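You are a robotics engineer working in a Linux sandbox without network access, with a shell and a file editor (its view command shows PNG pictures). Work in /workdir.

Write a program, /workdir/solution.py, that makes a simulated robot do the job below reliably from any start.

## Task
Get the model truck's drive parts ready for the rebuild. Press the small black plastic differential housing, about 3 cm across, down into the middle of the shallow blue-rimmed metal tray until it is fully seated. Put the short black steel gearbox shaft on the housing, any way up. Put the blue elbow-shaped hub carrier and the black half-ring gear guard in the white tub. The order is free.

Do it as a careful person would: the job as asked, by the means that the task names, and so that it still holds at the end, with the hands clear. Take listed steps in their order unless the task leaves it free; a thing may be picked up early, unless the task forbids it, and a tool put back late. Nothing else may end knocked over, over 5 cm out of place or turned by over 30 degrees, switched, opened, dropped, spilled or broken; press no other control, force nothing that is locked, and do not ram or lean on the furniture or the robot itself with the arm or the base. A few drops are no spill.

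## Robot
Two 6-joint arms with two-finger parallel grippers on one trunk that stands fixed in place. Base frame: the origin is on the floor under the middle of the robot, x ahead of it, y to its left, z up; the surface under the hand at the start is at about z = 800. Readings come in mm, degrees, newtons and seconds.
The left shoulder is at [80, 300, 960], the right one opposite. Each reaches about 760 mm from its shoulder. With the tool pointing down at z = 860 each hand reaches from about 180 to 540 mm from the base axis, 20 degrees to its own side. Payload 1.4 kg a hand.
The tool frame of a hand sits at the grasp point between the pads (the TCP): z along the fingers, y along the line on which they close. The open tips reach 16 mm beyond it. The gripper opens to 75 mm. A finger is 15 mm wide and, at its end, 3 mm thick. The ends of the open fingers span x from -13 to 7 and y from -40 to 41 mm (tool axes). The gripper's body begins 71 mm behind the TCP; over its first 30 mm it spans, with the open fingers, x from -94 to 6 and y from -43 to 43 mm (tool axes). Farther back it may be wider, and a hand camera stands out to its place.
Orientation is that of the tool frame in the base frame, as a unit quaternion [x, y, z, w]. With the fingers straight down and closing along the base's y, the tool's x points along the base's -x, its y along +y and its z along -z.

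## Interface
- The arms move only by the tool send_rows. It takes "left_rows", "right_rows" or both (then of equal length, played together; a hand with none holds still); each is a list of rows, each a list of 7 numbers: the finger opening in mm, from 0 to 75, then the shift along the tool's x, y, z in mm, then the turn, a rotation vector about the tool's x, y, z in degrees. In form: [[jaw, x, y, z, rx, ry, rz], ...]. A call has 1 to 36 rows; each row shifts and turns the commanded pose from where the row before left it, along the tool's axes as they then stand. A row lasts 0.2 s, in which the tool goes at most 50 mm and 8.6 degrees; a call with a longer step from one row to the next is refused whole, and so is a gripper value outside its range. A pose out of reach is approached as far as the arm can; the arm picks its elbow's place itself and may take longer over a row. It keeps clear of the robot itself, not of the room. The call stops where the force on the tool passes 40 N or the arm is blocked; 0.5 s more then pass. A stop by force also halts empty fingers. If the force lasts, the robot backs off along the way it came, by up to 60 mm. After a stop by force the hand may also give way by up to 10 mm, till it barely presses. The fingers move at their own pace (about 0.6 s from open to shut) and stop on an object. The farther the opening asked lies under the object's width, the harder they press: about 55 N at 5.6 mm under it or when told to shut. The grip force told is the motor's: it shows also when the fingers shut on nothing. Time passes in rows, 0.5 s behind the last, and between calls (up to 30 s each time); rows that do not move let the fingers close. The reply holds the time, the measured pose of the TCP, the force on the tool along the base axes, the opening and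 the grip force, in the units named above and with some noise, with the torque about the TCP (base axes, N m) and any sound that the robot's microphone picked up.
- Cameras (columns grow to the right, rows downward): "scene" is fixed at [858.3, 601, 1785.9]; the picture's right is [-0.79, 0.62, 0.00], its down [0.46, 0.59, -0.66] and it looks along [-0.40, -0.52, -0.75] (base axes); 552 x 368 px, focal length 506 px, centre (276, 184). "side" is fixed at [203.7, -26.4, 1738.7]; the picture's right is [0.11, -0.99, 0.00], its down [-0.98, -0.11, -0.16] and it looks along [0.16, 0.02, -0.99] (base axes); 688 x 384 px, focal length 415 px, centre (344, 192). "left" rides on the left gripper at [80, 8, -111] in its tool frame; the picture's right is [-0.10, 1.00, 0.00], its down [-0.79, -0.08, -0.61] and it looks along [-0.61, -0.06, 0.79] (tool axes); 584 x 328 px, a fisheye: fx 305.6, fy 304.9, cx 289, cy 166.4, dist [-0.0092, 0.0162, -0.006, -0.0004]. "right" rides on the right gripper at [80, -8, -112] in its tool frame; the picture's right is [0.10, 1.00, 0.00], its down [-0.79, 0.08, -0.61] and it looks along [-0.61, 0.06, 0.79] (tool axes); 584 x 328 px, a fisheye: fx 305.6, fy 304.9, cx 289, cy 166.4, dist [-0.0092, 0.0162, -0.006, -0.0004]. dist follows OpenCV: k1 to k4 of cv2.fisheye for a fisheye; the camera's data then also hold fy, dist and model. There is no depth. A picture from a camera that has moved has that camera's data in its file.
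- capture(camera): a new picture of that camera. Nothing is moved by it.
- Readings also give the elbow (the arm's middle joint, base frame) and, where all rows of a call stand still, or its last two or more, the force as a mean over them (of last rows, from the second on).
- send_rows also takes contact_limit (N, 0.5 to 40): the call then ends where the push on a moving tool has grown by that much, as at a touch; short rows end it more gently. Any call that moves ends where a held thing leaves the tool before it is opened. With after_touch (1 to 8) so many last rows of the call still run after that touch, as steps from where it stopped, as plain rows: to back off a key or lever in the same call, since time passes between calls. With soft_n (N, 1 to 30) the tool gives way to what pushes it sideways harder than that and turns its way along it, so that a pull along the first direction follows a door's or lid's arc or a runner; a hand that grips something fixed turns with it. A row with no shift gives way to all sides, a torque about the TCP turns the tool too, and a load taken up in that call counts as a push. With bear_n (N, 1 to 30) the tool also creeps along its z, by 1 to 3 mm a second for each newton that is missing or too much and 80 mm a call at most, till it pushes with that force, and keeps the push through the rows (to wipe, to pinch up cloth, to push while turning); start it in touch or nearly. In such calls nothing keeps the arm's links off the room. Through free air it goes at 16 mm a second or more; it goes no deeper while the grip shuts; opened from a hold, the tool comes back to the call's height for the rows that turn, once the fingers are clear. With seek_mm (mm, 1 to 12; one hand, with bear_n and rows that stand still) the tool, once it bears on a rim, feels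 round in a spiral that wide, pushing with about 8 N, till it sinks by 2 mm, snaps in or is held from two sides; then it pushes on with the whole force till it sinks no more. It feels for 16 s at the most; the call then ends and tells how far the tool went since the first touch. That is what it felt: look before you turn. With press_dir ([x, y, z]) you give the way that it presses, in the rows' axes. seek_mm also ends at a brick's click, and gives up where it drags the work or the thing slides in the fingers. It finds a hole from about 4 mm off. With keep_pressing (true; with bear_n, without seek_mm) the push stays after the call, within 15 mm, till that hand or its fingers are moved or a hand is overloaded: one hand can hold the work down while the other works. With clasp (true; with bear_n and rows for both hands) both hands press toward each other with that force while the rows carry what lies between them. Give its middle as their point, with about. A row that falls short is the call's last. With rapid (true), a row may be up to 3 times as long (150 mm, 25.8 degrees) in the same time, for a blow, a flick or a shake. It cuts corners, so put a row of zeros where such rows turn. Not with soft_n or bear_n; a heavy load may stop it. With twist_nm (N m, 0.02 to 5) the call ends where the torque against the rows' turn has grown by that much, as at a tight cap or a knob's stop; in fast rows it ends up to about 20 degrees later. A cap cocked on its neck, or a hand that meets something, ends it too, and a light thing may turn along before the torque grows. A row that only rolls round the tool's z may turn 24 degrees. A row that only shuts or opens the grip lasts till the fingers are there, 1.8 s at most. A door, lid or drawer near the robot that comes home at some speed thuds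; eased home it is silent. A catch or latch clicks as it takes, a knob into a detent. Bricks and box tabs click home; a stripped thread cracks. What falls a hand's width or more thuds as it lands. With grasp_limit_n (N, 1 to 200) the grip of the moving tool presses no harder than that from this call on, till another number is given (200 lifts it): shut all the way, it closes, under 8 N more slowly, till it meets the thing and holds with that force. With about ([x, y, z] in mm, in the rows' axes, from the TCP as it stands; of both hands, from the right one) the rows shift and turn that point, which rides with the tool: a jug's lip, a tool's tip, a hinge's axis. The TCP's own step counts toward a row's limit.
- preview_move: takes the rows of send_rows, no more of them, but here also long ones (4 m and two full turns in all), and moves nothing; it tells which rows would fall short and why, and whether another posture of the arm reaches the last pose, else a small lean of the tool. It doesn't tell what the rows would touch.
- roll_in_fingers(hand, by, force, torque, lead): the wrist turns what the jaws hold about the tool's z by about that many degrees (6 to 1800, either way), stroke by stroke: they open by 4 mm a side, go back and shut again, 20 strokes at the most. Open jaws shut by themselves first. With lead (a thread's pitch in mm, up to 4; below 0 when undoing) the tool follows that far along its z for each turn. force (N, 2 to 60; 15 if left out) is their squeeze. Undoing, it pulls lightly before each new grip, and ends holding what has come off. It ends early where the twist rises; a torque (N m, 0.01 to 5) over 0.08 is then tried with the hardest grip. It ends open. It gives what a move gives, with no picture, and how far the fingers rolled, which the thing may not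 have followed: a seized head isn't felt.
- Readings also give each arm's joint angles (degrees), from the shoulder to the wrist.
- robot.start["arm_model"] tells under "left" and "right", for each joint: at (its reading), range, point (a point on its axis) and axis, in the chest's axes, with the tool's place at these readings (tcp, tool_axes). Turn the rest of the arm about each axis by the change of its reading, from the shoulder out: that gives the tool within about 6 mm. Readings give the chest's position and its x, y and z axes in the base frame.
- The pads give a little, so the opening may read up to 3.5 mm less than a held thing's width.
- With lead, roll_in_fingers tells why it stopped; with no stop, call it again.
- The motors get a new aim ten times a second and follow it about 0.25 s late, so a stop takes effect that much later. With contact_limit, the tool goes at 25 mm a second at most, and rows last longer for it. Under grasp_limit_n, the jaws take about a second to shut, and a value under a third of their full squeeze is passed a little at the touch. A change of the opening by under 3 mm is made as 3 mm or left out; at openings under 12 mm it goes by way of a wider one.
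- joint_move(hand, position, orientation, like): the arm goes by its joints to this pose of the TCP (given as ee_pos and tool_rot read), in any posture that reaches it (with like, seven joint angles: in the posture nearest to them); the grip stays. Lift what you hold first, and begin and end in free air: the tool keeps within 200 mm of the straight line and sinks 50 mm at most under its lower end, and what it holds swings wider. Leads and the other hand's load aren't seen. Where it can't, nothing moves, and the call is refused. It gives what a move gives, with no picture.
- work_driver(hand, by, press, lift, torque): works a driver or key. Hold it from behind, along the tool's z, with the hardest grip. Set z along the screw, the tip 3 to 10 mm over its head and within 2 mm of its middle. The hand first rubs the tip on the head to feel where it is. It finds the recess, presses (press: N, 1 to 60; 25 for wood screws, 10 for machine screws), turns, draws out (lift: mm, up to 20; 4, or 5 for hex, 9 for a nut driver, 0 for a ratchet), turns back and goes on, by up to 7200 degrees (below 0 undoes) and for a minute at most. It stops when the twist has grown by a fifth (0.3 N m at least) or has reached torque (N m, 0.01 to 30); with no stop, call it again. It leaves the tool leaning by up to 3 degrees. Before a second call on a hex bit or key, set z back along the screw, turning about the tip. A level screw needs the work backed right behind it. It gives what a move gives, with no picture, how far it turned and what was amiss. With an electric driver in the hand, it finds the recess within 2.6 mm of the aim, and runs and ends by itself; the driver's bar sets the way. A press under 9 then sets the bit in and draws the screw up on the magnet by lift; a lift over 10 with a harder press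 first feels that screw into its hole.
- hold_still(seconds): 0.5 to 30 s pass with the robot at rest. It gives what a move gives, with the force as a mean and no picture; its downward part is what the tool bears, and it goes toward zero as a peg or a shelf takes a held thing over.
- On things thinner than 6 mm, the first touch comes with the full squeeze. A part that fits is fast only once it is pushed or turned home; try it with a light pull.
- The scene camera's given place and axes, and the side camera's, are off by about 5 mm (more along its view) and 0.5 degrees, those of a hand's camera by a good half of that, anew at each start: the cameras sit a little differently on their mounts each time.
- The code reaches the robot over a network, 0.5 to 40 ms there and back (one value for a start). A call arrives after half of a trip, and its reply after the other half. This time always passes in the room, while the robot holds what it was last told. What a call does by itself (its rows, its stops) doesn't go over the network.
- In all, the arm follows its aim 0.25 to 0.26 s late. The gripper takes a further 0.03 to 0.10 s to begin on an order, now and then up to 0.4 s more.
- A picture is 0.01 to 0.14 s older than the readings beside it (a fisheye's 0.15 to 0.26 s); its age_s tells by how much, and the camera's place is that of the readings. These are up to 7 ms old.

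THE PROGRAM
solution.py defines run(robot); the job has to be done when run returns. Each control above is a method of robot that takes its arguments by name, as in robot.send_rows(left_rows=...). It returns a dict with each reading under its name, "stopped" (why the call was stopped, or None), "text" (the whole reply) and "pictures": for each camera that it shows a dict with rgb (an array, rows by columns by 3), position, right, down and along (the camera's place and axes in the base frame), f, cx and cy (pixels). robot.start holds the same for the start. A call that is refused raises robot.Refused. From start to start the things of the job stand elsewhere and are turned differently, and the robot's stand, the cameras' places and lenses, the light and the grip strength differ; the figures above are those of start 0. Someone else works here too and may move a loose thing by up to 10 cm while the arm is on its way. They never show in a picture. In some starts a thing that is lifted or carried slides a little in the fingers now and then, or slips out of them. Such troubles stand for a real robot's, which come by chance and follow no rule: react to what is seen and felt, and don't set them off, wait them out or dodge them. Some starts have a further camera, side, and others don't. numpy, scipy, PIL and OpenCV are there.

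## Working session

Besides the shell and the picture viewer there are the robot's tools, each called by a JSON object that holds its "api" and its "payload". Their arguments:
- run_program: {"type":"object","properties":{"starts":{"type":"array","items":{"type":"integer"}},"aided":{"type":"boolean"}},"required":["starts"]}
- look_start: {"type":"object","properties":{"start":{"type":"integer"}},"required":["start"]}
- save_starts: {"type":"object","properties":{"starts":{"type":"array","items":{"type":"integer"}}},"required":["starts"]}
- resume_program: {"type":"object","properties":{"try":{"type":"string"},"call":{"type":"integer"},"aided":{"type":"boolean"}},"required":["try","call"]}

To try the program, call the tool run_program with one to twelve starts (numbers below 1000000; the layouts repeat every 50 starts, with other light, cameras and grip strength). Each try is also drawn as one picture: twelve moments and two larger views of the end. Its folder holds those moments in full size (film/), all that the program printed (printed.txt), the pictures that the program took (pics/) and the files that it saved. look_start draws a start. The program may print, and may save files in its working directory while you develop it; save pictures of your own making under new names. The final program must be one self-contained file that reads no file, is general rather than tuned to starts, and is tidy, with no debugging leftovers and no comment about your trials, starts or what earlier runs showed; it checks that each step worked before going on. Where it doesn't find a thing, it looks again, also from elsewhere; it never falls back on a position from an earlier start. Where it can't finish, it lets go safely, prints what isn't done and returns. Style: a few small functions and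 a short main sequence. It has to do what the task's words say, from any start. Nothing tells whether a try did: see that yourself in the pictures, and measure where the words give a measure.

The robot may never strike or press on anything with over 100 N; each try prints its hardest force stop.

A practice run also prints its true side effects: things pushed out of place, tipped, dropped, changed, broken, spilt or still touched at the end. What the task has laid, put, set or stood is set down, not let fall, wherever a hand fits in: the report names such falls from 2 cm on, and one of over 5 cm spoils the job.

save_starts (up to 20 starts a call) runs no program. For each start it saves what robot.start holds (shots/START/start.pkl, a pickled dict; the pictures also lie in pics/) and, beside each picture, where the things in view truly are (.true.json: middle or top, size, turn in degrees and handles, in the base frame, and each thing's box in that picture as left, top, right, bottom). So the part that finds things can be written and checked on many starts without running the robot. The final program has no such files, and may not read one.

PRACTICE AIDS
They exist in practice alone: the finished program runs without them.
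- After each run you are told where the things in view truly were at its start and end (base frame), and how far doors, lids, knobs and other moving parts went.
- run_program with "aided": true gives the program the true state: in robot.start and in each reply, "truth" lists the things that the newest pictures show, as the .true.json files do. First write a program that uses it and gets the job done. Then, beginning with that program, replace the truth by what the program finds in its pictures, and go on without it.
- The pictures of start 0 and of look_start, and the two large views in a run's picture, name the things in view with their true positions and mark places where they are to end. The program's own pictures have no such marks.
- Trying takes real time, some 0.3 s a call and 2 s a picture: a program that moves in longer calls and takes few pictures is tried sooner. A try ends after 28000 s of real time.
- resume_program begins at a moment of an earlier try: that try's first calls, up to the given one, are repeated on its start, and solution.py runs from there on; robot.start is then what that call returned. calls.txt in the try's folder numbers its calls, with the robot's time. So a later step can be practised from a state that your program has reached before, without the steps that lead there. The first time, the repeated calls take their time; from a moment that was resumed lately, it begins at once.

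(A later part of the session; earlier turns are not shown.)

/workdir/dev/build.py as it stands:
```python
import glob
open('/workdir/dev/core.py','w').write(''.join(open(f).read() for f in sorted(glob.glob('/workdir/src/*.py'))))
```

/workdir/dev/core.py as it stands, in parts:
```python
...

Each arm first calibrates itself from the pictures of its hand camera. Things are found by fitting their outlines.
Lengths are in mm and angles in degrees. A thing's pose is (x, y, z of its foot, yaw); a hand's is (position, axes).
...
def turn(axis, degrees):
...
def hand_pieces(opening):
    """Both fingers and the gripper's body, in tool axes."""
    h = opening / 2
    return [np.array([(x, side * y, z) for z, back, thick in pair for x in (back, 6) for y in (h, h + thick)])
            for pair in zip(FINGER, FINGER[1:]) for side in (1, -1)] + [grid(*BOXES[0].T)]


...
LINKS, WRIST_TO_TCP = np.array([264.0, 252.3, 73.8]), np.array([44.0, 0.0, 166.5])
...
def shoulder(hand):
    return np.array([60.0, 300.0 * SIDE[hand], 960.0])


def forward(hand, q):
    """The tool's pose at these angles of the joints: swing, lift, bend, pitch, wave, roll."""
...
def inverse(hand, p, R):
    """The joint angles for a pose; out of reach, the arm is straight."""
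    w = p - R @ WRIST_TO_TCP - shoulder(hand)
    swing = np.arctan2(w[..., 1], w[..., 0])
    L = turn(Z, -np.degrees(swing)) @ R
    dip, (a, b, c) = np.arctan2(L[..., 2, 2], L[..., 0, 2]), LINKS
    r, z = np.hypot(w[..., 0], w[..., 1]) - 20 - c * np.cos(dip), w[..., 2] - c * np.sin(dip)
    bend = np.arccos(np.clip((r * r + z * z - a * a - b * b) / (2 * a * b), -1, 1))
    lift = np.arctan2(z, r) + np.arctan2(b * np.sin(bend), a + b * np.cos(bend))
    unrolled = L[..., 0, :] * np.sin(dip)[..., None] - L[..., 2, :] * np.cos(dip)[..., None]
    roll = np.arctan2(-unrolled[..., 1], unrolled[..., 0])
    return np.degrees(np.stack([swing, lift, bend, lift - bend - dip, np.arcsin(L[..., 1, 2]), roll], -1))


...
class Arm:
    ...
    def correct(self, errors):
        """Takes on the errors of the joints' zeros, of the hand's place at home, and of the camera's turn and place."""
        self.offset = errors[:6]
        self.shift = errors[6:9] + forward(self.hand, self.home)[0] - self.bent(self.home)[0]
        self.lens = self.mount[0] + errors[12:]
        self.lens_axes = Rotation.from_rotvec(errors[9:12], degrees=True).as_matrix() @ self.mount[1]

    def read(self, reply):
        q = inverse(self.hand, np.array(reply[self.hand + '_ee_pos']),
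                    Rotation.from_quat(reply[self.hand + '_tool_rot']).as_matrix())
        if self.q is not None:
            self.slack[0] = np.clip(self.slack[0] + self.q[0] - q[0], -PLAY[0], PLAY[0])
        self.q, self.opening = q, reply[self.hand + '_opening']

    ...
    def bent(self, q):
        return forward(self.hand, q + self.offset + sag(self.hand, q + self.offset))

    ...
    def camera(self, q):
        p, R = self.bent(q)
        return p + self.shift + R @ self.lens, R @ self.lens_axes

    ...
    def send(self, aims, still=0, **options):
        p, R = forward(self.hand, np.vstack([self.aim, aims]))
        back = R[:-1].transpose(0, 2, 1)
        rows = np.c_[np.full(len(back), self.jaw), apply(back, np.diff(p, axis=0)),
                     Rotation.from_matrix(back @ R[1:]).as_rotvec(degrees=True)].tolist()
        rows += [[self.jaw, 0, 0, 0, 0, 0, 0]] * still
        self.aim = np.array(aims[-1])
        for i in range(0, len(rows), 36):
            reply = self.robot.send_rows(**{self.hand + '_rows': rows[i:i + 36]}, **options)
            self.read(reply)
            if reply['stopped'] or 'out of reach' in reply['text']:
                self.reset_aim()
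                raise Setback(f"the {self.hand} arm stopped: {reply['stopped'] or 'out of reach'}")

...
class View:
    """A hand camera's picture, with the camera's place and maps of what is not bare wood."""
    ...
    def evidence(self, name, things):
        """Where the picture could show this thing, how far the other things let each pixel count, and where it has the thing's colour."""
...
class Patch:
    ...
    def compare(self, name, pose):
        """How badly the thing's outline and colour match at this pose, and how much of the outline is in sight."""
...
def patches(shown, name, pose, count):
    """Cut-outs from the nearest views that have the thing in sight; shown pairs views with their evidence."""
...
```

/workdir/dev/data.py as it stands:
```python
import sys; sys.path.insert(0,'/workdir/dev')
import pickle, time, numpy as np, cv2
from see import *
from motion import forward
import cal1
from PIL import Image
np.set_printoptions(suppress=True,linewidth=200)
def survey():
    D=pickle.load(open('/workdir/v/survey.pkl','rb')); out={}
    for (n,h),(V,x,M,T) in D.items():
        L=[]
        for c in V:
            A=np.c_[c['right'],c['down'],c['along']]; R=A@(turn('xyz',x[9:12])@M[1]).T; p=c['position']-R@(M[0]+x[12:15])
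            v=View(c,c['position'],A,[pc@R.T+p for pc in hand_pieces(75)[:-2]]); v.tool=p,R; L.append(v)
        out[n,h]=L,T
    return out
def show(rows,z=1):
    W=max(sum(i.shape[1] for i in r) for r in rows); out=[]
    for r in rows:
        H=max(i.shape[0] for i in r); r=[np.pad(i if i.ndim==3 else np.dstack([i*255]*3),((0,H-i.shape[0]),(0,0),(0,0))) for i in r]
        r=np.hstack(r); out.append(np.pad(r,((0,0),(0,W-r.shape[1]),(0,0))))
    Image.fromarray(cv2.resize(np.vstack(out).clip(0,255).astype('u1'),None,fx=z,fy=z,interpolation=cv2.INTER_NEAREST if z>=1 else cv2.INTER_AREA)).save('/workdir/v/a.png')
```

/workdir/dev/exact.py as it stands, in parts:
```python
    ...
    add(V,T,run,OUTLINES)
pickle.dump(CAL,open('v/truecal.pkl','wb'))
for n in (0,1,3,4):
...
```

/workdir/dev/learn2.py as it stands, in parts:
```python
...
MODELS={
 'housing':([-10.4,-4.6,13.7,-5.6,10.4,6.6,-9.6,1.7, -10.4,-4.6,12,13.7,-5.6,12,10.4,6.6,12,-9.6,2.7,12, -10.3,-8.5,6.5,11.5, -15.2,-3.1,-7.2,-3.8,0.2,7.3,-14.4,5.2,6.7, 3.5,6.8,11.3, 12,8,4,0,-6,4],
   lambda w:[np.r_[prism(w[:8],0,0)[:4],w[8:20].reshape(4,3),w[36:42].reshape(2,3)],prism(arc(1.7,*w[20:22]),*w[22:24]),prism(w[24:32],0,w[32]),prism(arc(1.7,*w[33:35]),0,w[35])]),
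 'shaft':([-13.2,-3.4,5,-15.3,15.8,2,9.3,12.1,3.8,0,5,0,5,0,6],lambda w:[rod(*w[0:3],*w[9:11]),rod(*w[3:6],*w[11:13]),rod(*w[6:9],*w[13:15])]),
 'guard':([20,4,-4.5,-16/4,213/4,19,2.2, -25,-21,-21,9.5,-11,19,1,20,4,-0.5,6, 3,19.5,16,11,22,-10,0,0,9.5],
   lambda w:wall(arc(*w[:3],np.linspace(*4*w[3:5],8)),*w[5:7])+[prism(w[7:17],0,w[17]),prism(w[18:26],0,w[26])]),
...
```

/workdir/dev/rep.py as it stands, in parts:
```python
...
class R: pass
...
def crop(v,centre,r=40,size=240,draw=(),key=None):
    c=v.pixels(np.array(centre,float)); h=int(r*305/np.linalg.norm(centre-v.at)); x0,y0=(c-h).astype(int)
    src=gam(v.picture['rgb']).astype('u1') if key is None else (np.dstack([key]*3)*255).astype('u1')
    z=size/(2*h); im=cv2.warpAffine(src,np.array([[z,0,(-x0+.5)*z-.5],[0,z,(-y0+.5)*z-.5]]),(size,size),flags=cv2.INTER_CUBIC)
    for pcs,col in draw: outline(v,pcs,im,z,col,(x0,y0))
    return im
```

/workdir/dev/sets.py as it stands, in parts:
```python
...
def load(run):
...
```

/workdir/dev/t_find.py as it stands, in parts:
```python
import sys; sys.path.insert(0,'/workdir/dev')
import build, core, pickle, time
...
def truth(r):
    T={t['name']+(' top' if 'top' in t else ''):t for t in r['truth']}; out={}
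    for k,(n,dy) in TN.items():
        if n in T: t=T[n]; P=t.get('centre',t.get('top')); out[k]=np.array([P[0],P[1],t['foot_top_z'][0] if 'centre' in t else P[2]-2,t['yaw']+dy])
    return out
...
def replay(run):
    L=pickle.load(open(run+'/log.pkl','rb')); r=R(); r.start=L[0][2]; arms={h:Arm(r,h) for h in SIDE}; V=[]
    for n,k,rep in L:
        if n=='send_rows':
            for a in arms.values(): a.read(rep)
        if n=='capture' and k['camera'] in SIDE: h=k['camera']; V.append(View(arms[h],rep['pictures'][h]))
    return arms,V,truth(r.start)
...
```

View /workdir/v/b.png

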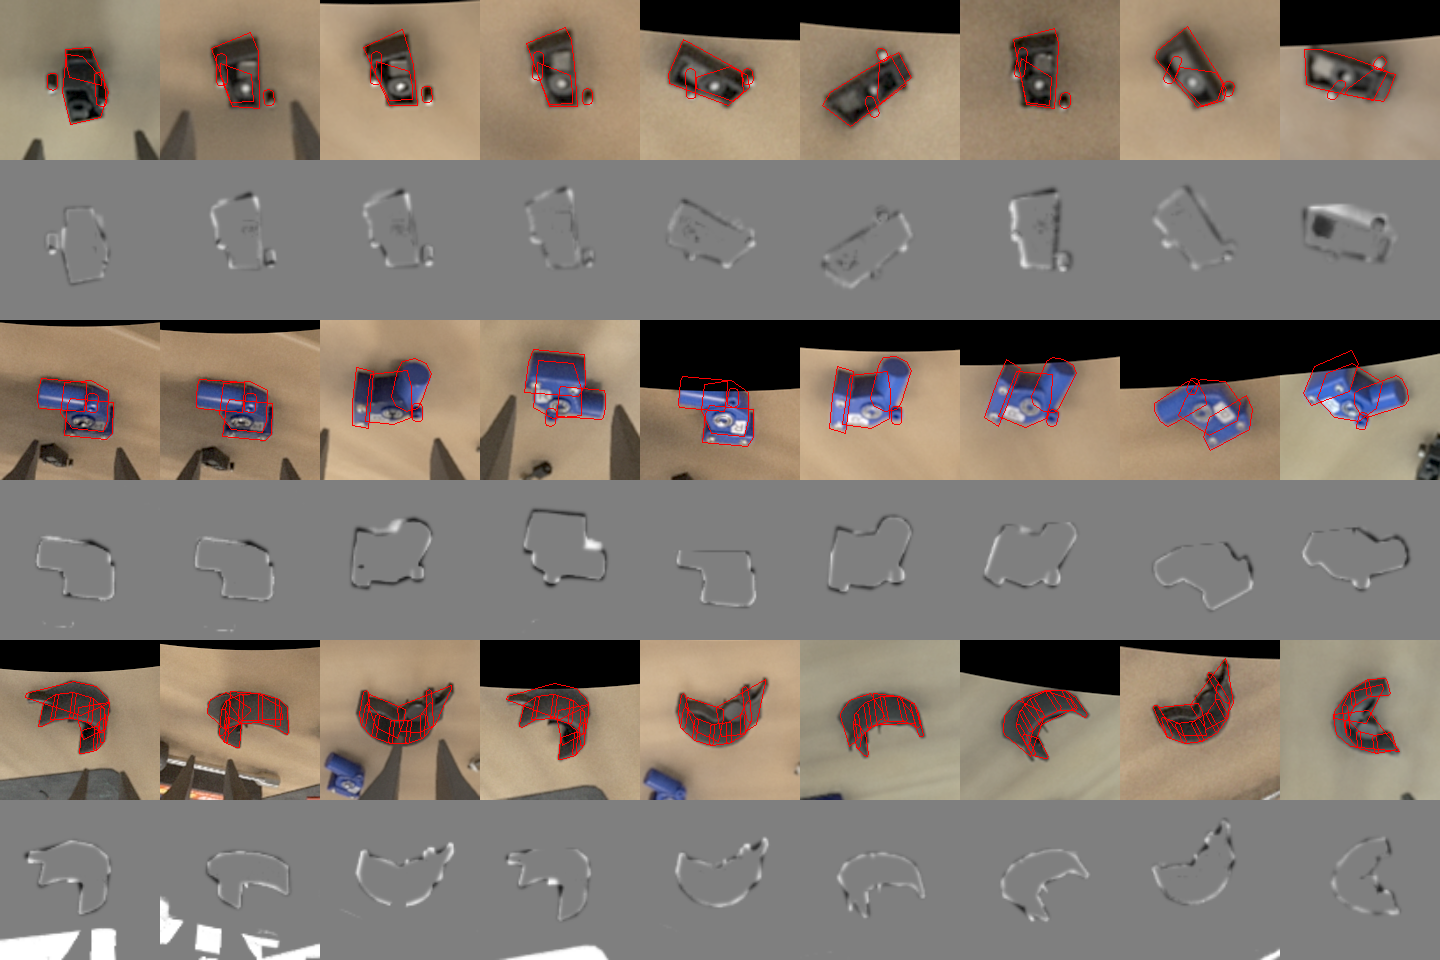

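```bash
cd /workdir; cat > /tmp/a.py <<'EOF'
import sys; sys.path.insert(0,'/workdir/dev')
from learn2 import *
for n in OUTLINES: OUTLINES[n]=MODELS[n][1](pickle.load(open(f'v/w_{n}.pkl','rb')))
CAL=pickle.load(open('v/truecal.pkl','rb'))
for st in (0,1,3,4):
    L=pickle.load(open(f'runs/022_start{st}/log.pkl','rb')); r=R(); r.start=L[0][2]; arms={h:Arm(r,h) for h in SIDE}
    for a,e in zip(arms.values(),CAL[str(st)]): a.correct(e); a.cmd=forward(a.hand,a.q); a.m=a.q[0]; a.s2=0
    T=truth(r.start); i=-1
    for n,k,rep in L:
        if n=='send_rows':
            for h,a in arms.items():
                if h+'_rows' in k:
                    p,Rm=a.cmd; tr=[]
                    for row in k[h+'_rows']:
                        p=p+Rm@row[1:4]; Rm=Rm@Rotation.from_rotvec(row[4:],degrees=True).as_matrix(); s=inverse(h,p,Rm)[0]
                        m=np.clip(a.m,s-.2,s+.2); a.s2=np.clip(a.s2+a.m-m,-.13,.13); tr.append(m-a.m); a.m=m
                    a.cmd=p,Rm; a.read(rep); a.tr=np.array(tr); a.dm=a.q[0]-a.m; a.s2=np.clip(a.s2+a.m-a.q[0],-.13,.13); a.m=a.q[0]
                    if rep['stopped'] or 'out of reach' in rep['text']: a.cmd=forward(h,a.q)
        if n=='capture': T={**T,**truth(rep)}; pic=rep['pictures'][k['camera']]; a=arms[k['camera']]; i+=1
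        if n=='note' and k['kind']=='refit':
            name=k['name']; t=T[name]
            if abs(t[2]-800)>.6 or t[4]>1 or (a.opening<16 and name not in('tray','tub')): continue
            s1=a.slack[0]; a.slack[0]=0; v=View(a,pic); a.slack[0]=s1
            c=patches([(v,v.evidence(name,{n:T[n][:4] for n in T}))],name,t[:4],1)
            if not c or c[0].compare(name,t[:4])[0]>.5: continue
            p=fit(c,name,t[:4],(10,10,.001,30)); d=t[:2]-shoulder(a.hand)[:2]; e=turn(Z,-np.degrees(np.arctan2(d[1],d[0])))@(p-t[:4])[:3]
            print(st,i,a.hand[0],name[:5].ljust(5),'need %5.2f old %5.2f path %5.2f'%(-np.degrees(e[1]/np.hypot(*d))*SIDE[a.hand],s1*SIDE[a.hand],a.s2*SIDE[a.hand]),'rad %4.1f'%e[0],(a.q*[SIDE[a.hand],1,1,1,SIDE[a.hand],SIDE[a.hand]]).round().astype(int),(a.tr[-5:-2]*SIDE[a.hand]).round(1))
EOF
python3 /tmp/a.py
```

```text
0 24 r guard need -0.22 old  0.13 path  0.11 rad  1.2 [-42  30  26  53 -19  26] [ 0.2  0.3 -0. ]
0 25 r guard need -0.30 old -0.13 path  0.11 rad  1.2 [-41  23  23  49 -20  26] [0.1 0.1 0.1]
0 27 r tub   need -0.22 old -0.13 path -0.13 rad  1.5 [-19  45  48  56 -30  45] [2.6 2.7 0. ]
0 28 r carri need  0.17 old  0.13 path  0.13 rad -1.0 [-35  52  60  74 -20  78] [-2. -0. -0.]
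0 29 r carri need  0.15 old  0.12 path  0.12 rad -0.7 [-35  47  62  68 -20  80] [-0. -0. -0.]
0 31 r tub   need -0.13 old -0.13 path -0.13 rad  2.6 [-23  36  27  75  -3   7] [0.5 0.5 0. ]
0 32 l housi need -0.01 old  0.13 path  0.13 rad  0.6 [-48  79  99  59  18 -61] [-3.9 -3.6  0. ]
0 33 l housi need -0.37 old -0.08 path -0.08 rad -0.0 [-48  72 102  48  18 -61] [0.  0.1 0.1]
0 35 l tray  need -0.16 old -0.13 path -0.13 rad -0.4 [-30  32  23  86 -17  58] [0.5 0.4 0. ]
0 36 l tray  need -0.19 old -0.13 path -0.09 rad -0.4 [-30  29  26  80 -17  57] [0.1 0.  0.1]
0 40 r shaft need  0.15 old  0.13 path  0.13 rad -0.9 [-49  40  37  78  -5  29] [-1.3 -1.2 -0. ]
0 41 r shaft need  0.17 old  0.13 path  0.13 rad -0.7 [-49  35  40  71  -5  29] [-0. -0. -0.]
0 46 l shaft need  0.16 old  0.13 path  0.13 rad  0.6 [-48  65  81  60  15 -48] [-2.7 -2.4  0. ]
0 47 l shaft need  0.09 old  0.13 path  0.13 rad  0.4 [-48  60  82  53  16 -49] [-0.   0.  -0.1]
0 49 l tray  need -0.23 old -0.13 path -0.13 rad -0.8 [-29  33  24  88 -17  58] [0.7 0.7 0. ]
0 50 l tray  need -0.24 old -0.13 path -0.09 rad -0.5 [-29  30  27  82 -17  58] [0. 0. 0.]
1 24 l guard need  0.02 old  0.13 path  0.13 rad -0.7 [-18  36  32  66  -4   6] [-1.4 -1.2  0. ]
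1 25 l guard need -0.02 old  0.13 path  0.13 rad -0.7 [-18  29  32  60  -4   6] [0. 0. 0.]
1 30 r guard need -0.18 old  0.13 path  0.13 rad  1.4 [-50  68  81  65  18 -64] [-2.9 -2.7 -0. ]
1 31 r guard need -0.42 old -0.13 path -0.10 rad  1.9 [-49  62  85  55  17 -58] [ 0.1 -0.   0.1]
1 33 r tub   need -0.03 old -0.13 path -0.13 rad -1.1 [-16  41  33  75   5 -14] [ 2.7  2.5 -0. ]
1 34 r carri need  0.21 old  0.13 path  0.13 rad -0.6 [-31  79 102  31 -10  13] [-1.8 -0.  -0. ]
1 35 r carri need  0.18 old  0.13 path  0.02 rad -2.1 [-31  71 105  21  -9  12] [-0.1 -0.1 -0.1]
1 37 r tub   need -0.26 old -0.13 path -0.13 rad -0.9 [-14  46  49  60 -24  39] [ 1.7  1.6 -0. ]
1 38 l housi need  0.13 old  0.13 path  0.13 rad  0.3 [-25  49  57  80  33 -85] [-3.6 -3.2  0. ]
1 39 l housi need  0.03 old -0.05 path -0.05 rad  0.2 [-25  43  58  73  32 -85] [0.  0.1 0.1]
1 41 l tray  need  0.09 old  0.13 path  0.13 rad -0.6 [-30  32  29  59  -9  11] [0. 0. 0.]
1 42 l tray  need -0.05 old  0.06 path  0.06 rad -0.4 [-30  25  26  56  -9  12] [0.  0.  0.1]
1 46 l shaft need  0.15 old  0.13 path  0.13 rad  1.0 [-37  78 103  30  -5   5] [-1.4 -1.5  0. ]
1 47 l shaft need  0.16 old  0.13 path  0.13 rad  0.8 [-37  70 105  21  -4   4] [0. 0. 0.]
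1 49 l tray  need -0.14 old -0.13 path -0.09 rad -0.9 [-29  35  32  60  -9  11] [0.8 0.7 0. ]
1 50 l tray  need -0.12 old -0.13 path -0.13 rad -0.6 [-29  29  31  55  -9  11] [0.1 0.  0.1]
3 24 r guard need  0.05 old -0.13 path -0.13 rad -1.7 [-32  32  30  49   5  -8] [ 0.4 -0.  -0. ]
3 25 r guard need  0.24 old  0.13 path  0.13 rad -2.2 [-33  27  30  44   8 -11] [-0.1 -0.1 -0.1]
3 27 r tub   need -0.01 old -0.13 path -0.12 rad -1.9 [-18  52  63  40 -12  13] [2.7 2.8 0. ]
3 28 r carri need  0.26 old  0.13 path  0.13 rad  1.3 [-67  70  92  35  28 -42] [-4.3 -0.  -0. ]
3 29 r carri need  0.04 old  0.13 path  0.13 rad  1.9 [-67  64  95  26  29 -41] [-0. -0. -0.]
3 30 r carri need  0.04 old  0.02 path  0.02 rad  2.5 [-67  70  93  34  28 -41] [-0. -0. -0.]
3 31 r carri need -0.07 old -0.13 path -0.13 rad  2.5 [-66  63  95  26  28 -40] [ 0.1 -0.   0.1]
3 32 r carri need  0.03 old  0.01 path  0.01 rad  2.8 [-67  69  93  34  29 -41] [-0.3 -0.3 -0. ]
3 33 r carri need -0.07 old -0.13 path -0.13 rad  2.1 [-66  63  95  26  28 -40] [ 0.2 -0.  -0. ]
3 34 l housi need  0.07 old  0.13 path  0.13 rad  0.1 [-36  70  87  68  19 -85] [-4.  -3.7  0. ]
3 35 l housi need -0.04 old -0.05 path -0.05 rad  0.1 [-35  64  90  60  19 -85] [0. 0. 0.]
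3 37 l tray  need -0.11 old -0.13 path  0.01 rad -1.0 [-18  36  32  71   1  -6] [1.  0.9 0. ]
3 38 l tray  need -0.16 old -0.13 path  0.05 rad -0.9 [-17  32  35  65   1  -6] [0.1 0.  0.1]
3 42 r shaft need  0.08 old  0.13 path  0.02 rad  0.5 [-29  70  89  68   0  -9] [-3.8 -3.5 -0. ]
3 43 r shaft need -0.15 old  0.13 path -0.13 rad  0.5 [-29  63  90  62   1  -9] [-0.2 -0.   0.4]
3 48 l shaft need  0.21 old  0.13 path  0.13 rad  0.3 [-46  63  78  53   0  -2] [-2.1 -1.8  0. ]
3 49 l shaft need  0.20 old  0.13 path  0.13 rad  0.4 [-46  58  81  45   0  -3] [0. 0. 0.]
3 51 l tray  need -0.14 old -0.13 path -0.01 rad -2.5 [-17  40  36  71   1  -6] [2.7 2.6 0. ]
3 52 l tray  need -0.19 old -0.13 path -0.06 rad -2.0 [-17  36  39  65   1  -6] [0.1 0.  0.1]
4 24 r guard need  0.41 old  0.13 path -0.00 rad  0.6 [-44  33  28  57 -11  14] [-0. -0. -0.]
4 25 r guard need  0.33 old  0.13 path  0.13 rad -1.5 [-45  26  26  51 -10  13] [-0.1 -0.1 -0.1]
4 45 r tub   need  0.42 old  0.13 path  0.13 rad -0.6 [-23  59  67  59  30 -60] [-0.5 -0.5 -0. ]
4 46 r carri need  0.31 old  0.13 path  0.13 rad  1.2 [-41  64  78  71   0 -73] [-2.2 -0.  -0. ]
4 47 r carri need  0.03 old -0.13 path -0.13 rad  1.3 [-41  58  81  63   0 -72] [-0.   0.   0.1]
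4 48 r carri need  0.00 old  0.13 path -0.13 rad  1.0 [-44  67  86  40  -9  15] [ 0.6  0.7 -0. ]
4 49 r carri need  0.25 old  0.13 path  0.03 rad -1.6 [-45  61  88  32  -7  12] [-0.3 -0.3 -0.3]
4 51 r tub   need -0.21 old -0.13 path -0.13 rad -1.6 [-17  58  66  55 -17  34] [ 3.7  3.5 -0. ]
4 52 l housi need  0.13 old  0.13 path  0.13 rad  0.2 [-41  62  80  38 -19  32] [-0.7 -0.6  0. ]
4 53 l housi need  0.16 old  0.13 path -0.02 rad  0.4 [-41  55  81  31 -20  32] [-0.1 -0.1 -0.1]
4 55 l tray  need -0.11 old -0.13 path -0.13 rad -2.3 [-27  34  33  54   9 -13] [0.8 0.8 0. ]
4 56 l tray  need -0.11 old -0.13 path -0.09 rad -1.9 [-27  31  36  49  10 -13] [0.1 0.1 0.1]
4 60 l shaft need  0.16 old  0.13 path  0.13 rad -0.6 [-42  51  63  40  -1   2] [-1.8 -1.8  0. ]
4 61 l shaft need  0.13 old  0.13 path  0.13 rad -1.2 [-42  45  65  32   0   2] [-0.1 -0.1 -0.1]
4 63 l tray  need -0.13 old -0.13 path -0.04 rad  0.4 [-27  31  26  60  10 -13] [1.8 1.7 0. ]
4 64 l tray  need -0.14 old -0.13 path  0.02 rad  0.2 [-27  26  24  56   9 -13] [0.1 0.1 0.1]
```

```bash
cd /workdir; sed -i "s/a.dm=a.q\[0\]-a.m;/a.dm=s-a.q[0]; a.lagv=inverse(h,p,Rm)-a.q;/; s/,(a.tr\[-5:-2\]\*SIDE\[a.hand\]).round(1))/,'lag %5.2f'%(a.dm*SIDE[a.hand]))/" /tmp/a.py; python3 /tmp/a.py | awk '{print $1,$2,$3,$4,$6,$8,$NF}' | column -c 200
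```

```text
bash: column: command not found
```

```bash
cd /workdir; python3 /tmp/a.py | awk '{print $1"/"$2,$3,$6,$8,$NF}' | paste - - - -
```

```text
0/24 r -0.22 0.13 0.44	0/25 r -0.30 -0.13 0.44	0/27 r -0.22 -0.13 0.13	0/28 r 0.17 0.13 0.01
0/29 r 0.15 0.12 -0.09	0/31 r -0.13 -0.13 0.19	0/32 l -0.01 0.13 -0.15	0/33 l -0.37 -0.08 0.17
0/35 l -0.16 -0.13 0.17	0/36 l -0.19 -0.13 0.24	0/40 r 0.15 0.13 -0.11	0/41 r 0.17 0.13 -0.03
0/46 l 0.16 0.13 -0.07	0/47 l 0.09 0.13 -0.17	0/49 l -0.23 -0.13 0.10	0/50 l -0.24 -0.13 0.24
1/24 l 0.02 0.13 -0.20	1/25 l -0.02 0.13 -0.11	1/30 r -0.18 0.13 -0.11	1/31 r -0.42 -0.13 0.23
1/33 r -0.03 -0.13 0.16	1/34 r 0.21 0.13 0.01	1/35 r 0.18 0.13 -0.31	1/37 r -0.26 -0.13 0.09
1/38 l 0.13 0.13 0.19	1/39 l 0.03 -0.05 0.17	1/41 l 0.09 0.13 0.03	1/42 l -0.05 0.06 0.22
1/46 l 0.15 0.13 0.10	1/47 l 0.16 0.13 0.01	1/49 l -0.14 -0.13 0.24	1/50 l -0.12 -0.13 0.10
3/24 r 0.05 -0.13 0.13	3/25 r 0.24 0.13 -0.10	3/27 r -0.01 -0.13 0.21	3/28 r 0.26 0.13 -0.07
3/29 r 0.04 0.13 -0.01	3/30 r 0.04 0.02 -0.11	3/31 r -0.07 -0.13 0.04	3/32 r 0.03 0.01 -0.32
3/33 r -0.07 -0.13 -0.01	3/34 l 0.07 0.13 0.07	3/35 l -0.04 -0.05 0.07	3/37 l -0.11 -0.13 0.34
3/38 l -0.16 -0.13 0.38	3/42 r 0.08 0.13 -0.31	3/43 r -0.15 0.13 0.13	3/48 l 0.21 0.13 0.09
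3/49 l 0.20 0.13 -0.05	3/51 l -0.14 -0.13 0.32	3/52 l -0.19 -0.13 0.27	4/24 r 0.41 0.13 -0.33
4/25 r 0.33 0.13 -0.18	4/45 r 0.42 0.13 -0.16	4/46 r 0.31 0.13 -0.13	4/47 r 0.03 -0.13 0.01
4/48 r 0.00 0.13 -0.06	4/49 r 0.25 0.13 -0.30	4/51 r -0.21 -0.13 -0.26	4/52 l 0.13 0.13 -0.20
4/53 l 0.16 0.13 -0.35	4/55 l -0.11 -0.13 0.20	4/56 l -0.11 -0.13 0.24	4/60 l 0.16 0.13 -0.20
4/61 l 0.13 0.13 -0.20	4/63 l -0.13 -0.13 0.29	4/64 l -0.14 -0.13 0.35	
```

```bash
cd /workdir; cat > /tmp/b.py <<'EOF'
import sys; sys.path.insert(0,'/workdir/dev')
from learn2 import *
for n in OUTLINES: OUTLINES[n]=MODELS[n][1](pickle.load(open(f'v/w_{n}.pkl','rb')))
CAL=pickle.load(open('v/truecal.pkl','rb')); ims=[]
for st,idx in ((0,(34,36,42,48,50)),(1,(40,42,48,50)),(3,(36,44,52)),(4,(54,62,64))):
    arms,V,notes=replay(f'022_start{st}')
    for a,e in zip(arms.values(),CAL[str(st)]): a.correct(e)
    for i in idx:
        v=V[i]; a=arms[v.hand]; v.at,v.axes=a.camera(v.q); p,Rm=a.bent(v.q); p=p+a.shift
        ims.append(crop(v,p+Rm@TIP,32,288,[([pc@Rm.T+p for pc in hand_pieces(v.opening)[:6]],(0,255,0))]))
show([ims[:5],ims[5:10],ims[10:]])
EOF
python3 /tmp/b.py
```

```text
(no output)
```

View /workdir/v/a.png

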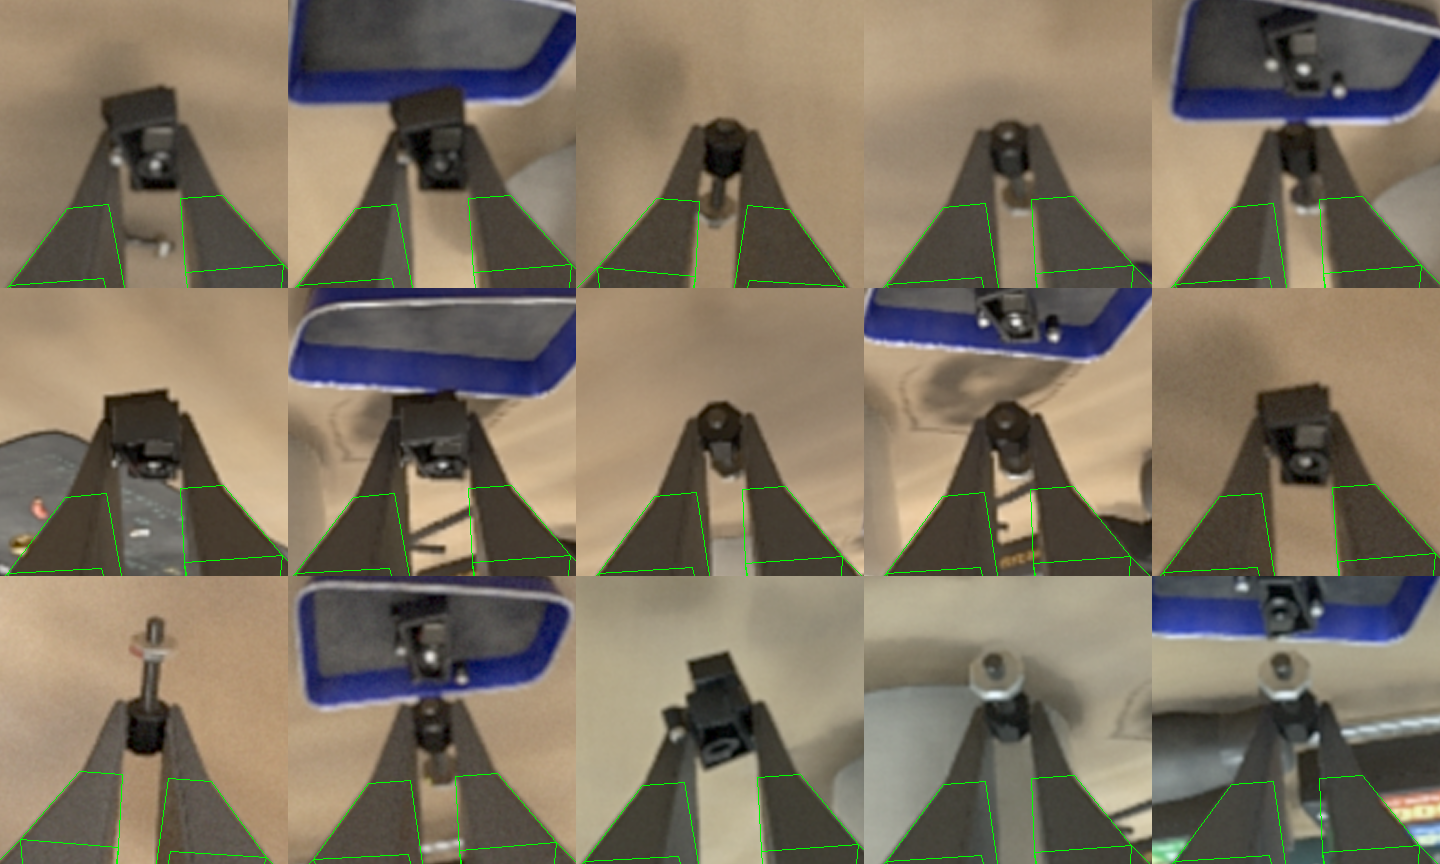

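```bash
cd /workdir; cat > /tmp/b.py <<'EOF'
import sys; sys.path.insert(0,'/workdir/dev')
from rep import *
L=pickle.load(open('runs/022_start3/log.pkl','rb'))
for n,k,rep in L:
    if n=='send_rows' and 'out of reach' in rep['text']:
        print([l for l in rep['text'].split('\n') if not l.startswith(('left','chest'))]); print(np.array(k['right_rows']))
        p=np.array(rep['right_ee_pos']); Rm=Rotation.from_quat(rep['right_tool_rot']).as_matrix(); print('cam',p+Rm@[80,-8,-112],'wrist',p-Rm@WRIST_TO_TCP); break
print({j:(m['range']) for j,m in enumerate(L[0][2]['arm_model']['right']['joints'])} if 'joints' in L[0][2]['arm_model']['right'] else L[0][2]['arm_model']['right'])
EOF
python3 /tmp/b.py; cp runs/022_start3/film.png v/a.png
```

```text
['t: 150.3', 'right_ee_pos: [286.7, 96.2, 847.3]', 'right_tool_rot: [-0.141, 0.921, 0.083, 0.353]', 'right_force: [0.1, -0.8, 2.6]', 'right_ft_torque: [-0.04, 0.02, -0.05]', 'right_opening: 40.3', 'right_gripper_force: 0.0', 'right_joint angles: [67.1, 27.1, 0.0, 108.7, 11.4, 118.7, 41.1]', 'right_elbow: [115.0, -170.9, 1195.0]', "right hand out of reach, approached as far as the arm can: row 1 (row 1: the arm would meet the robot's body; short by 5.0 mm and 0.0 degrees)", "right joints allow a turn about the tool's z of: [70.0, -110.0]"]
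[[40.   5.9  1.   8.3 -0.4  0.4  0.1]
 [40.   5.5  0.3  8.1 -0.1  0.   0. ]
 [40.   0.   0.   0.   0.   0.   0. ]
 [40.   0.   0.   0.   0.   0.   0. ]]
cam [162.1  44.2 875.5] wrist [213.6  63.  999.6]
{'at': [0.28, 26.81, 0.0, 93.25, 59.75, 90.41, -0.21], 'range': [[-148.0, 173.0], [-88.0, 118.0], [0.0, 0.0], [2.0, 175.0], [-88.0, 88.0], [2.0, 178.0], [-118.0, 118.0]], 'point': [[60.0, -300.0, -40.9], [80.0, -299.9, 0.0], [80.0, -299.9, 0.0], [199.1, -299.3, 235.6], [441.2, -298.1, 164.8], [480.9, -297.9, 91.0], [441.5, -298.4, 55.5]], 'axis': [[0.0, 0.0, 1.0], [-0.0049, 1.0, 0.0], [0.0, 0.0, 0.0], [-0.0049, 1.0, 0.0], [-0.0049, 1.0, 0.0], [-1.0, -0.0049, -0.0034], [0.0034, -0.0072, -1.0]], 'slides': [False, False, False, False, False, False, False], 'tcp': [398.0, -299.7, -75.6], 'tool_axes': [[-1.0, -0.0086, -0.0034], [-0.0086, 0.9999, -0.0072], [0.0034, -0.0072, -1.0]]}
```

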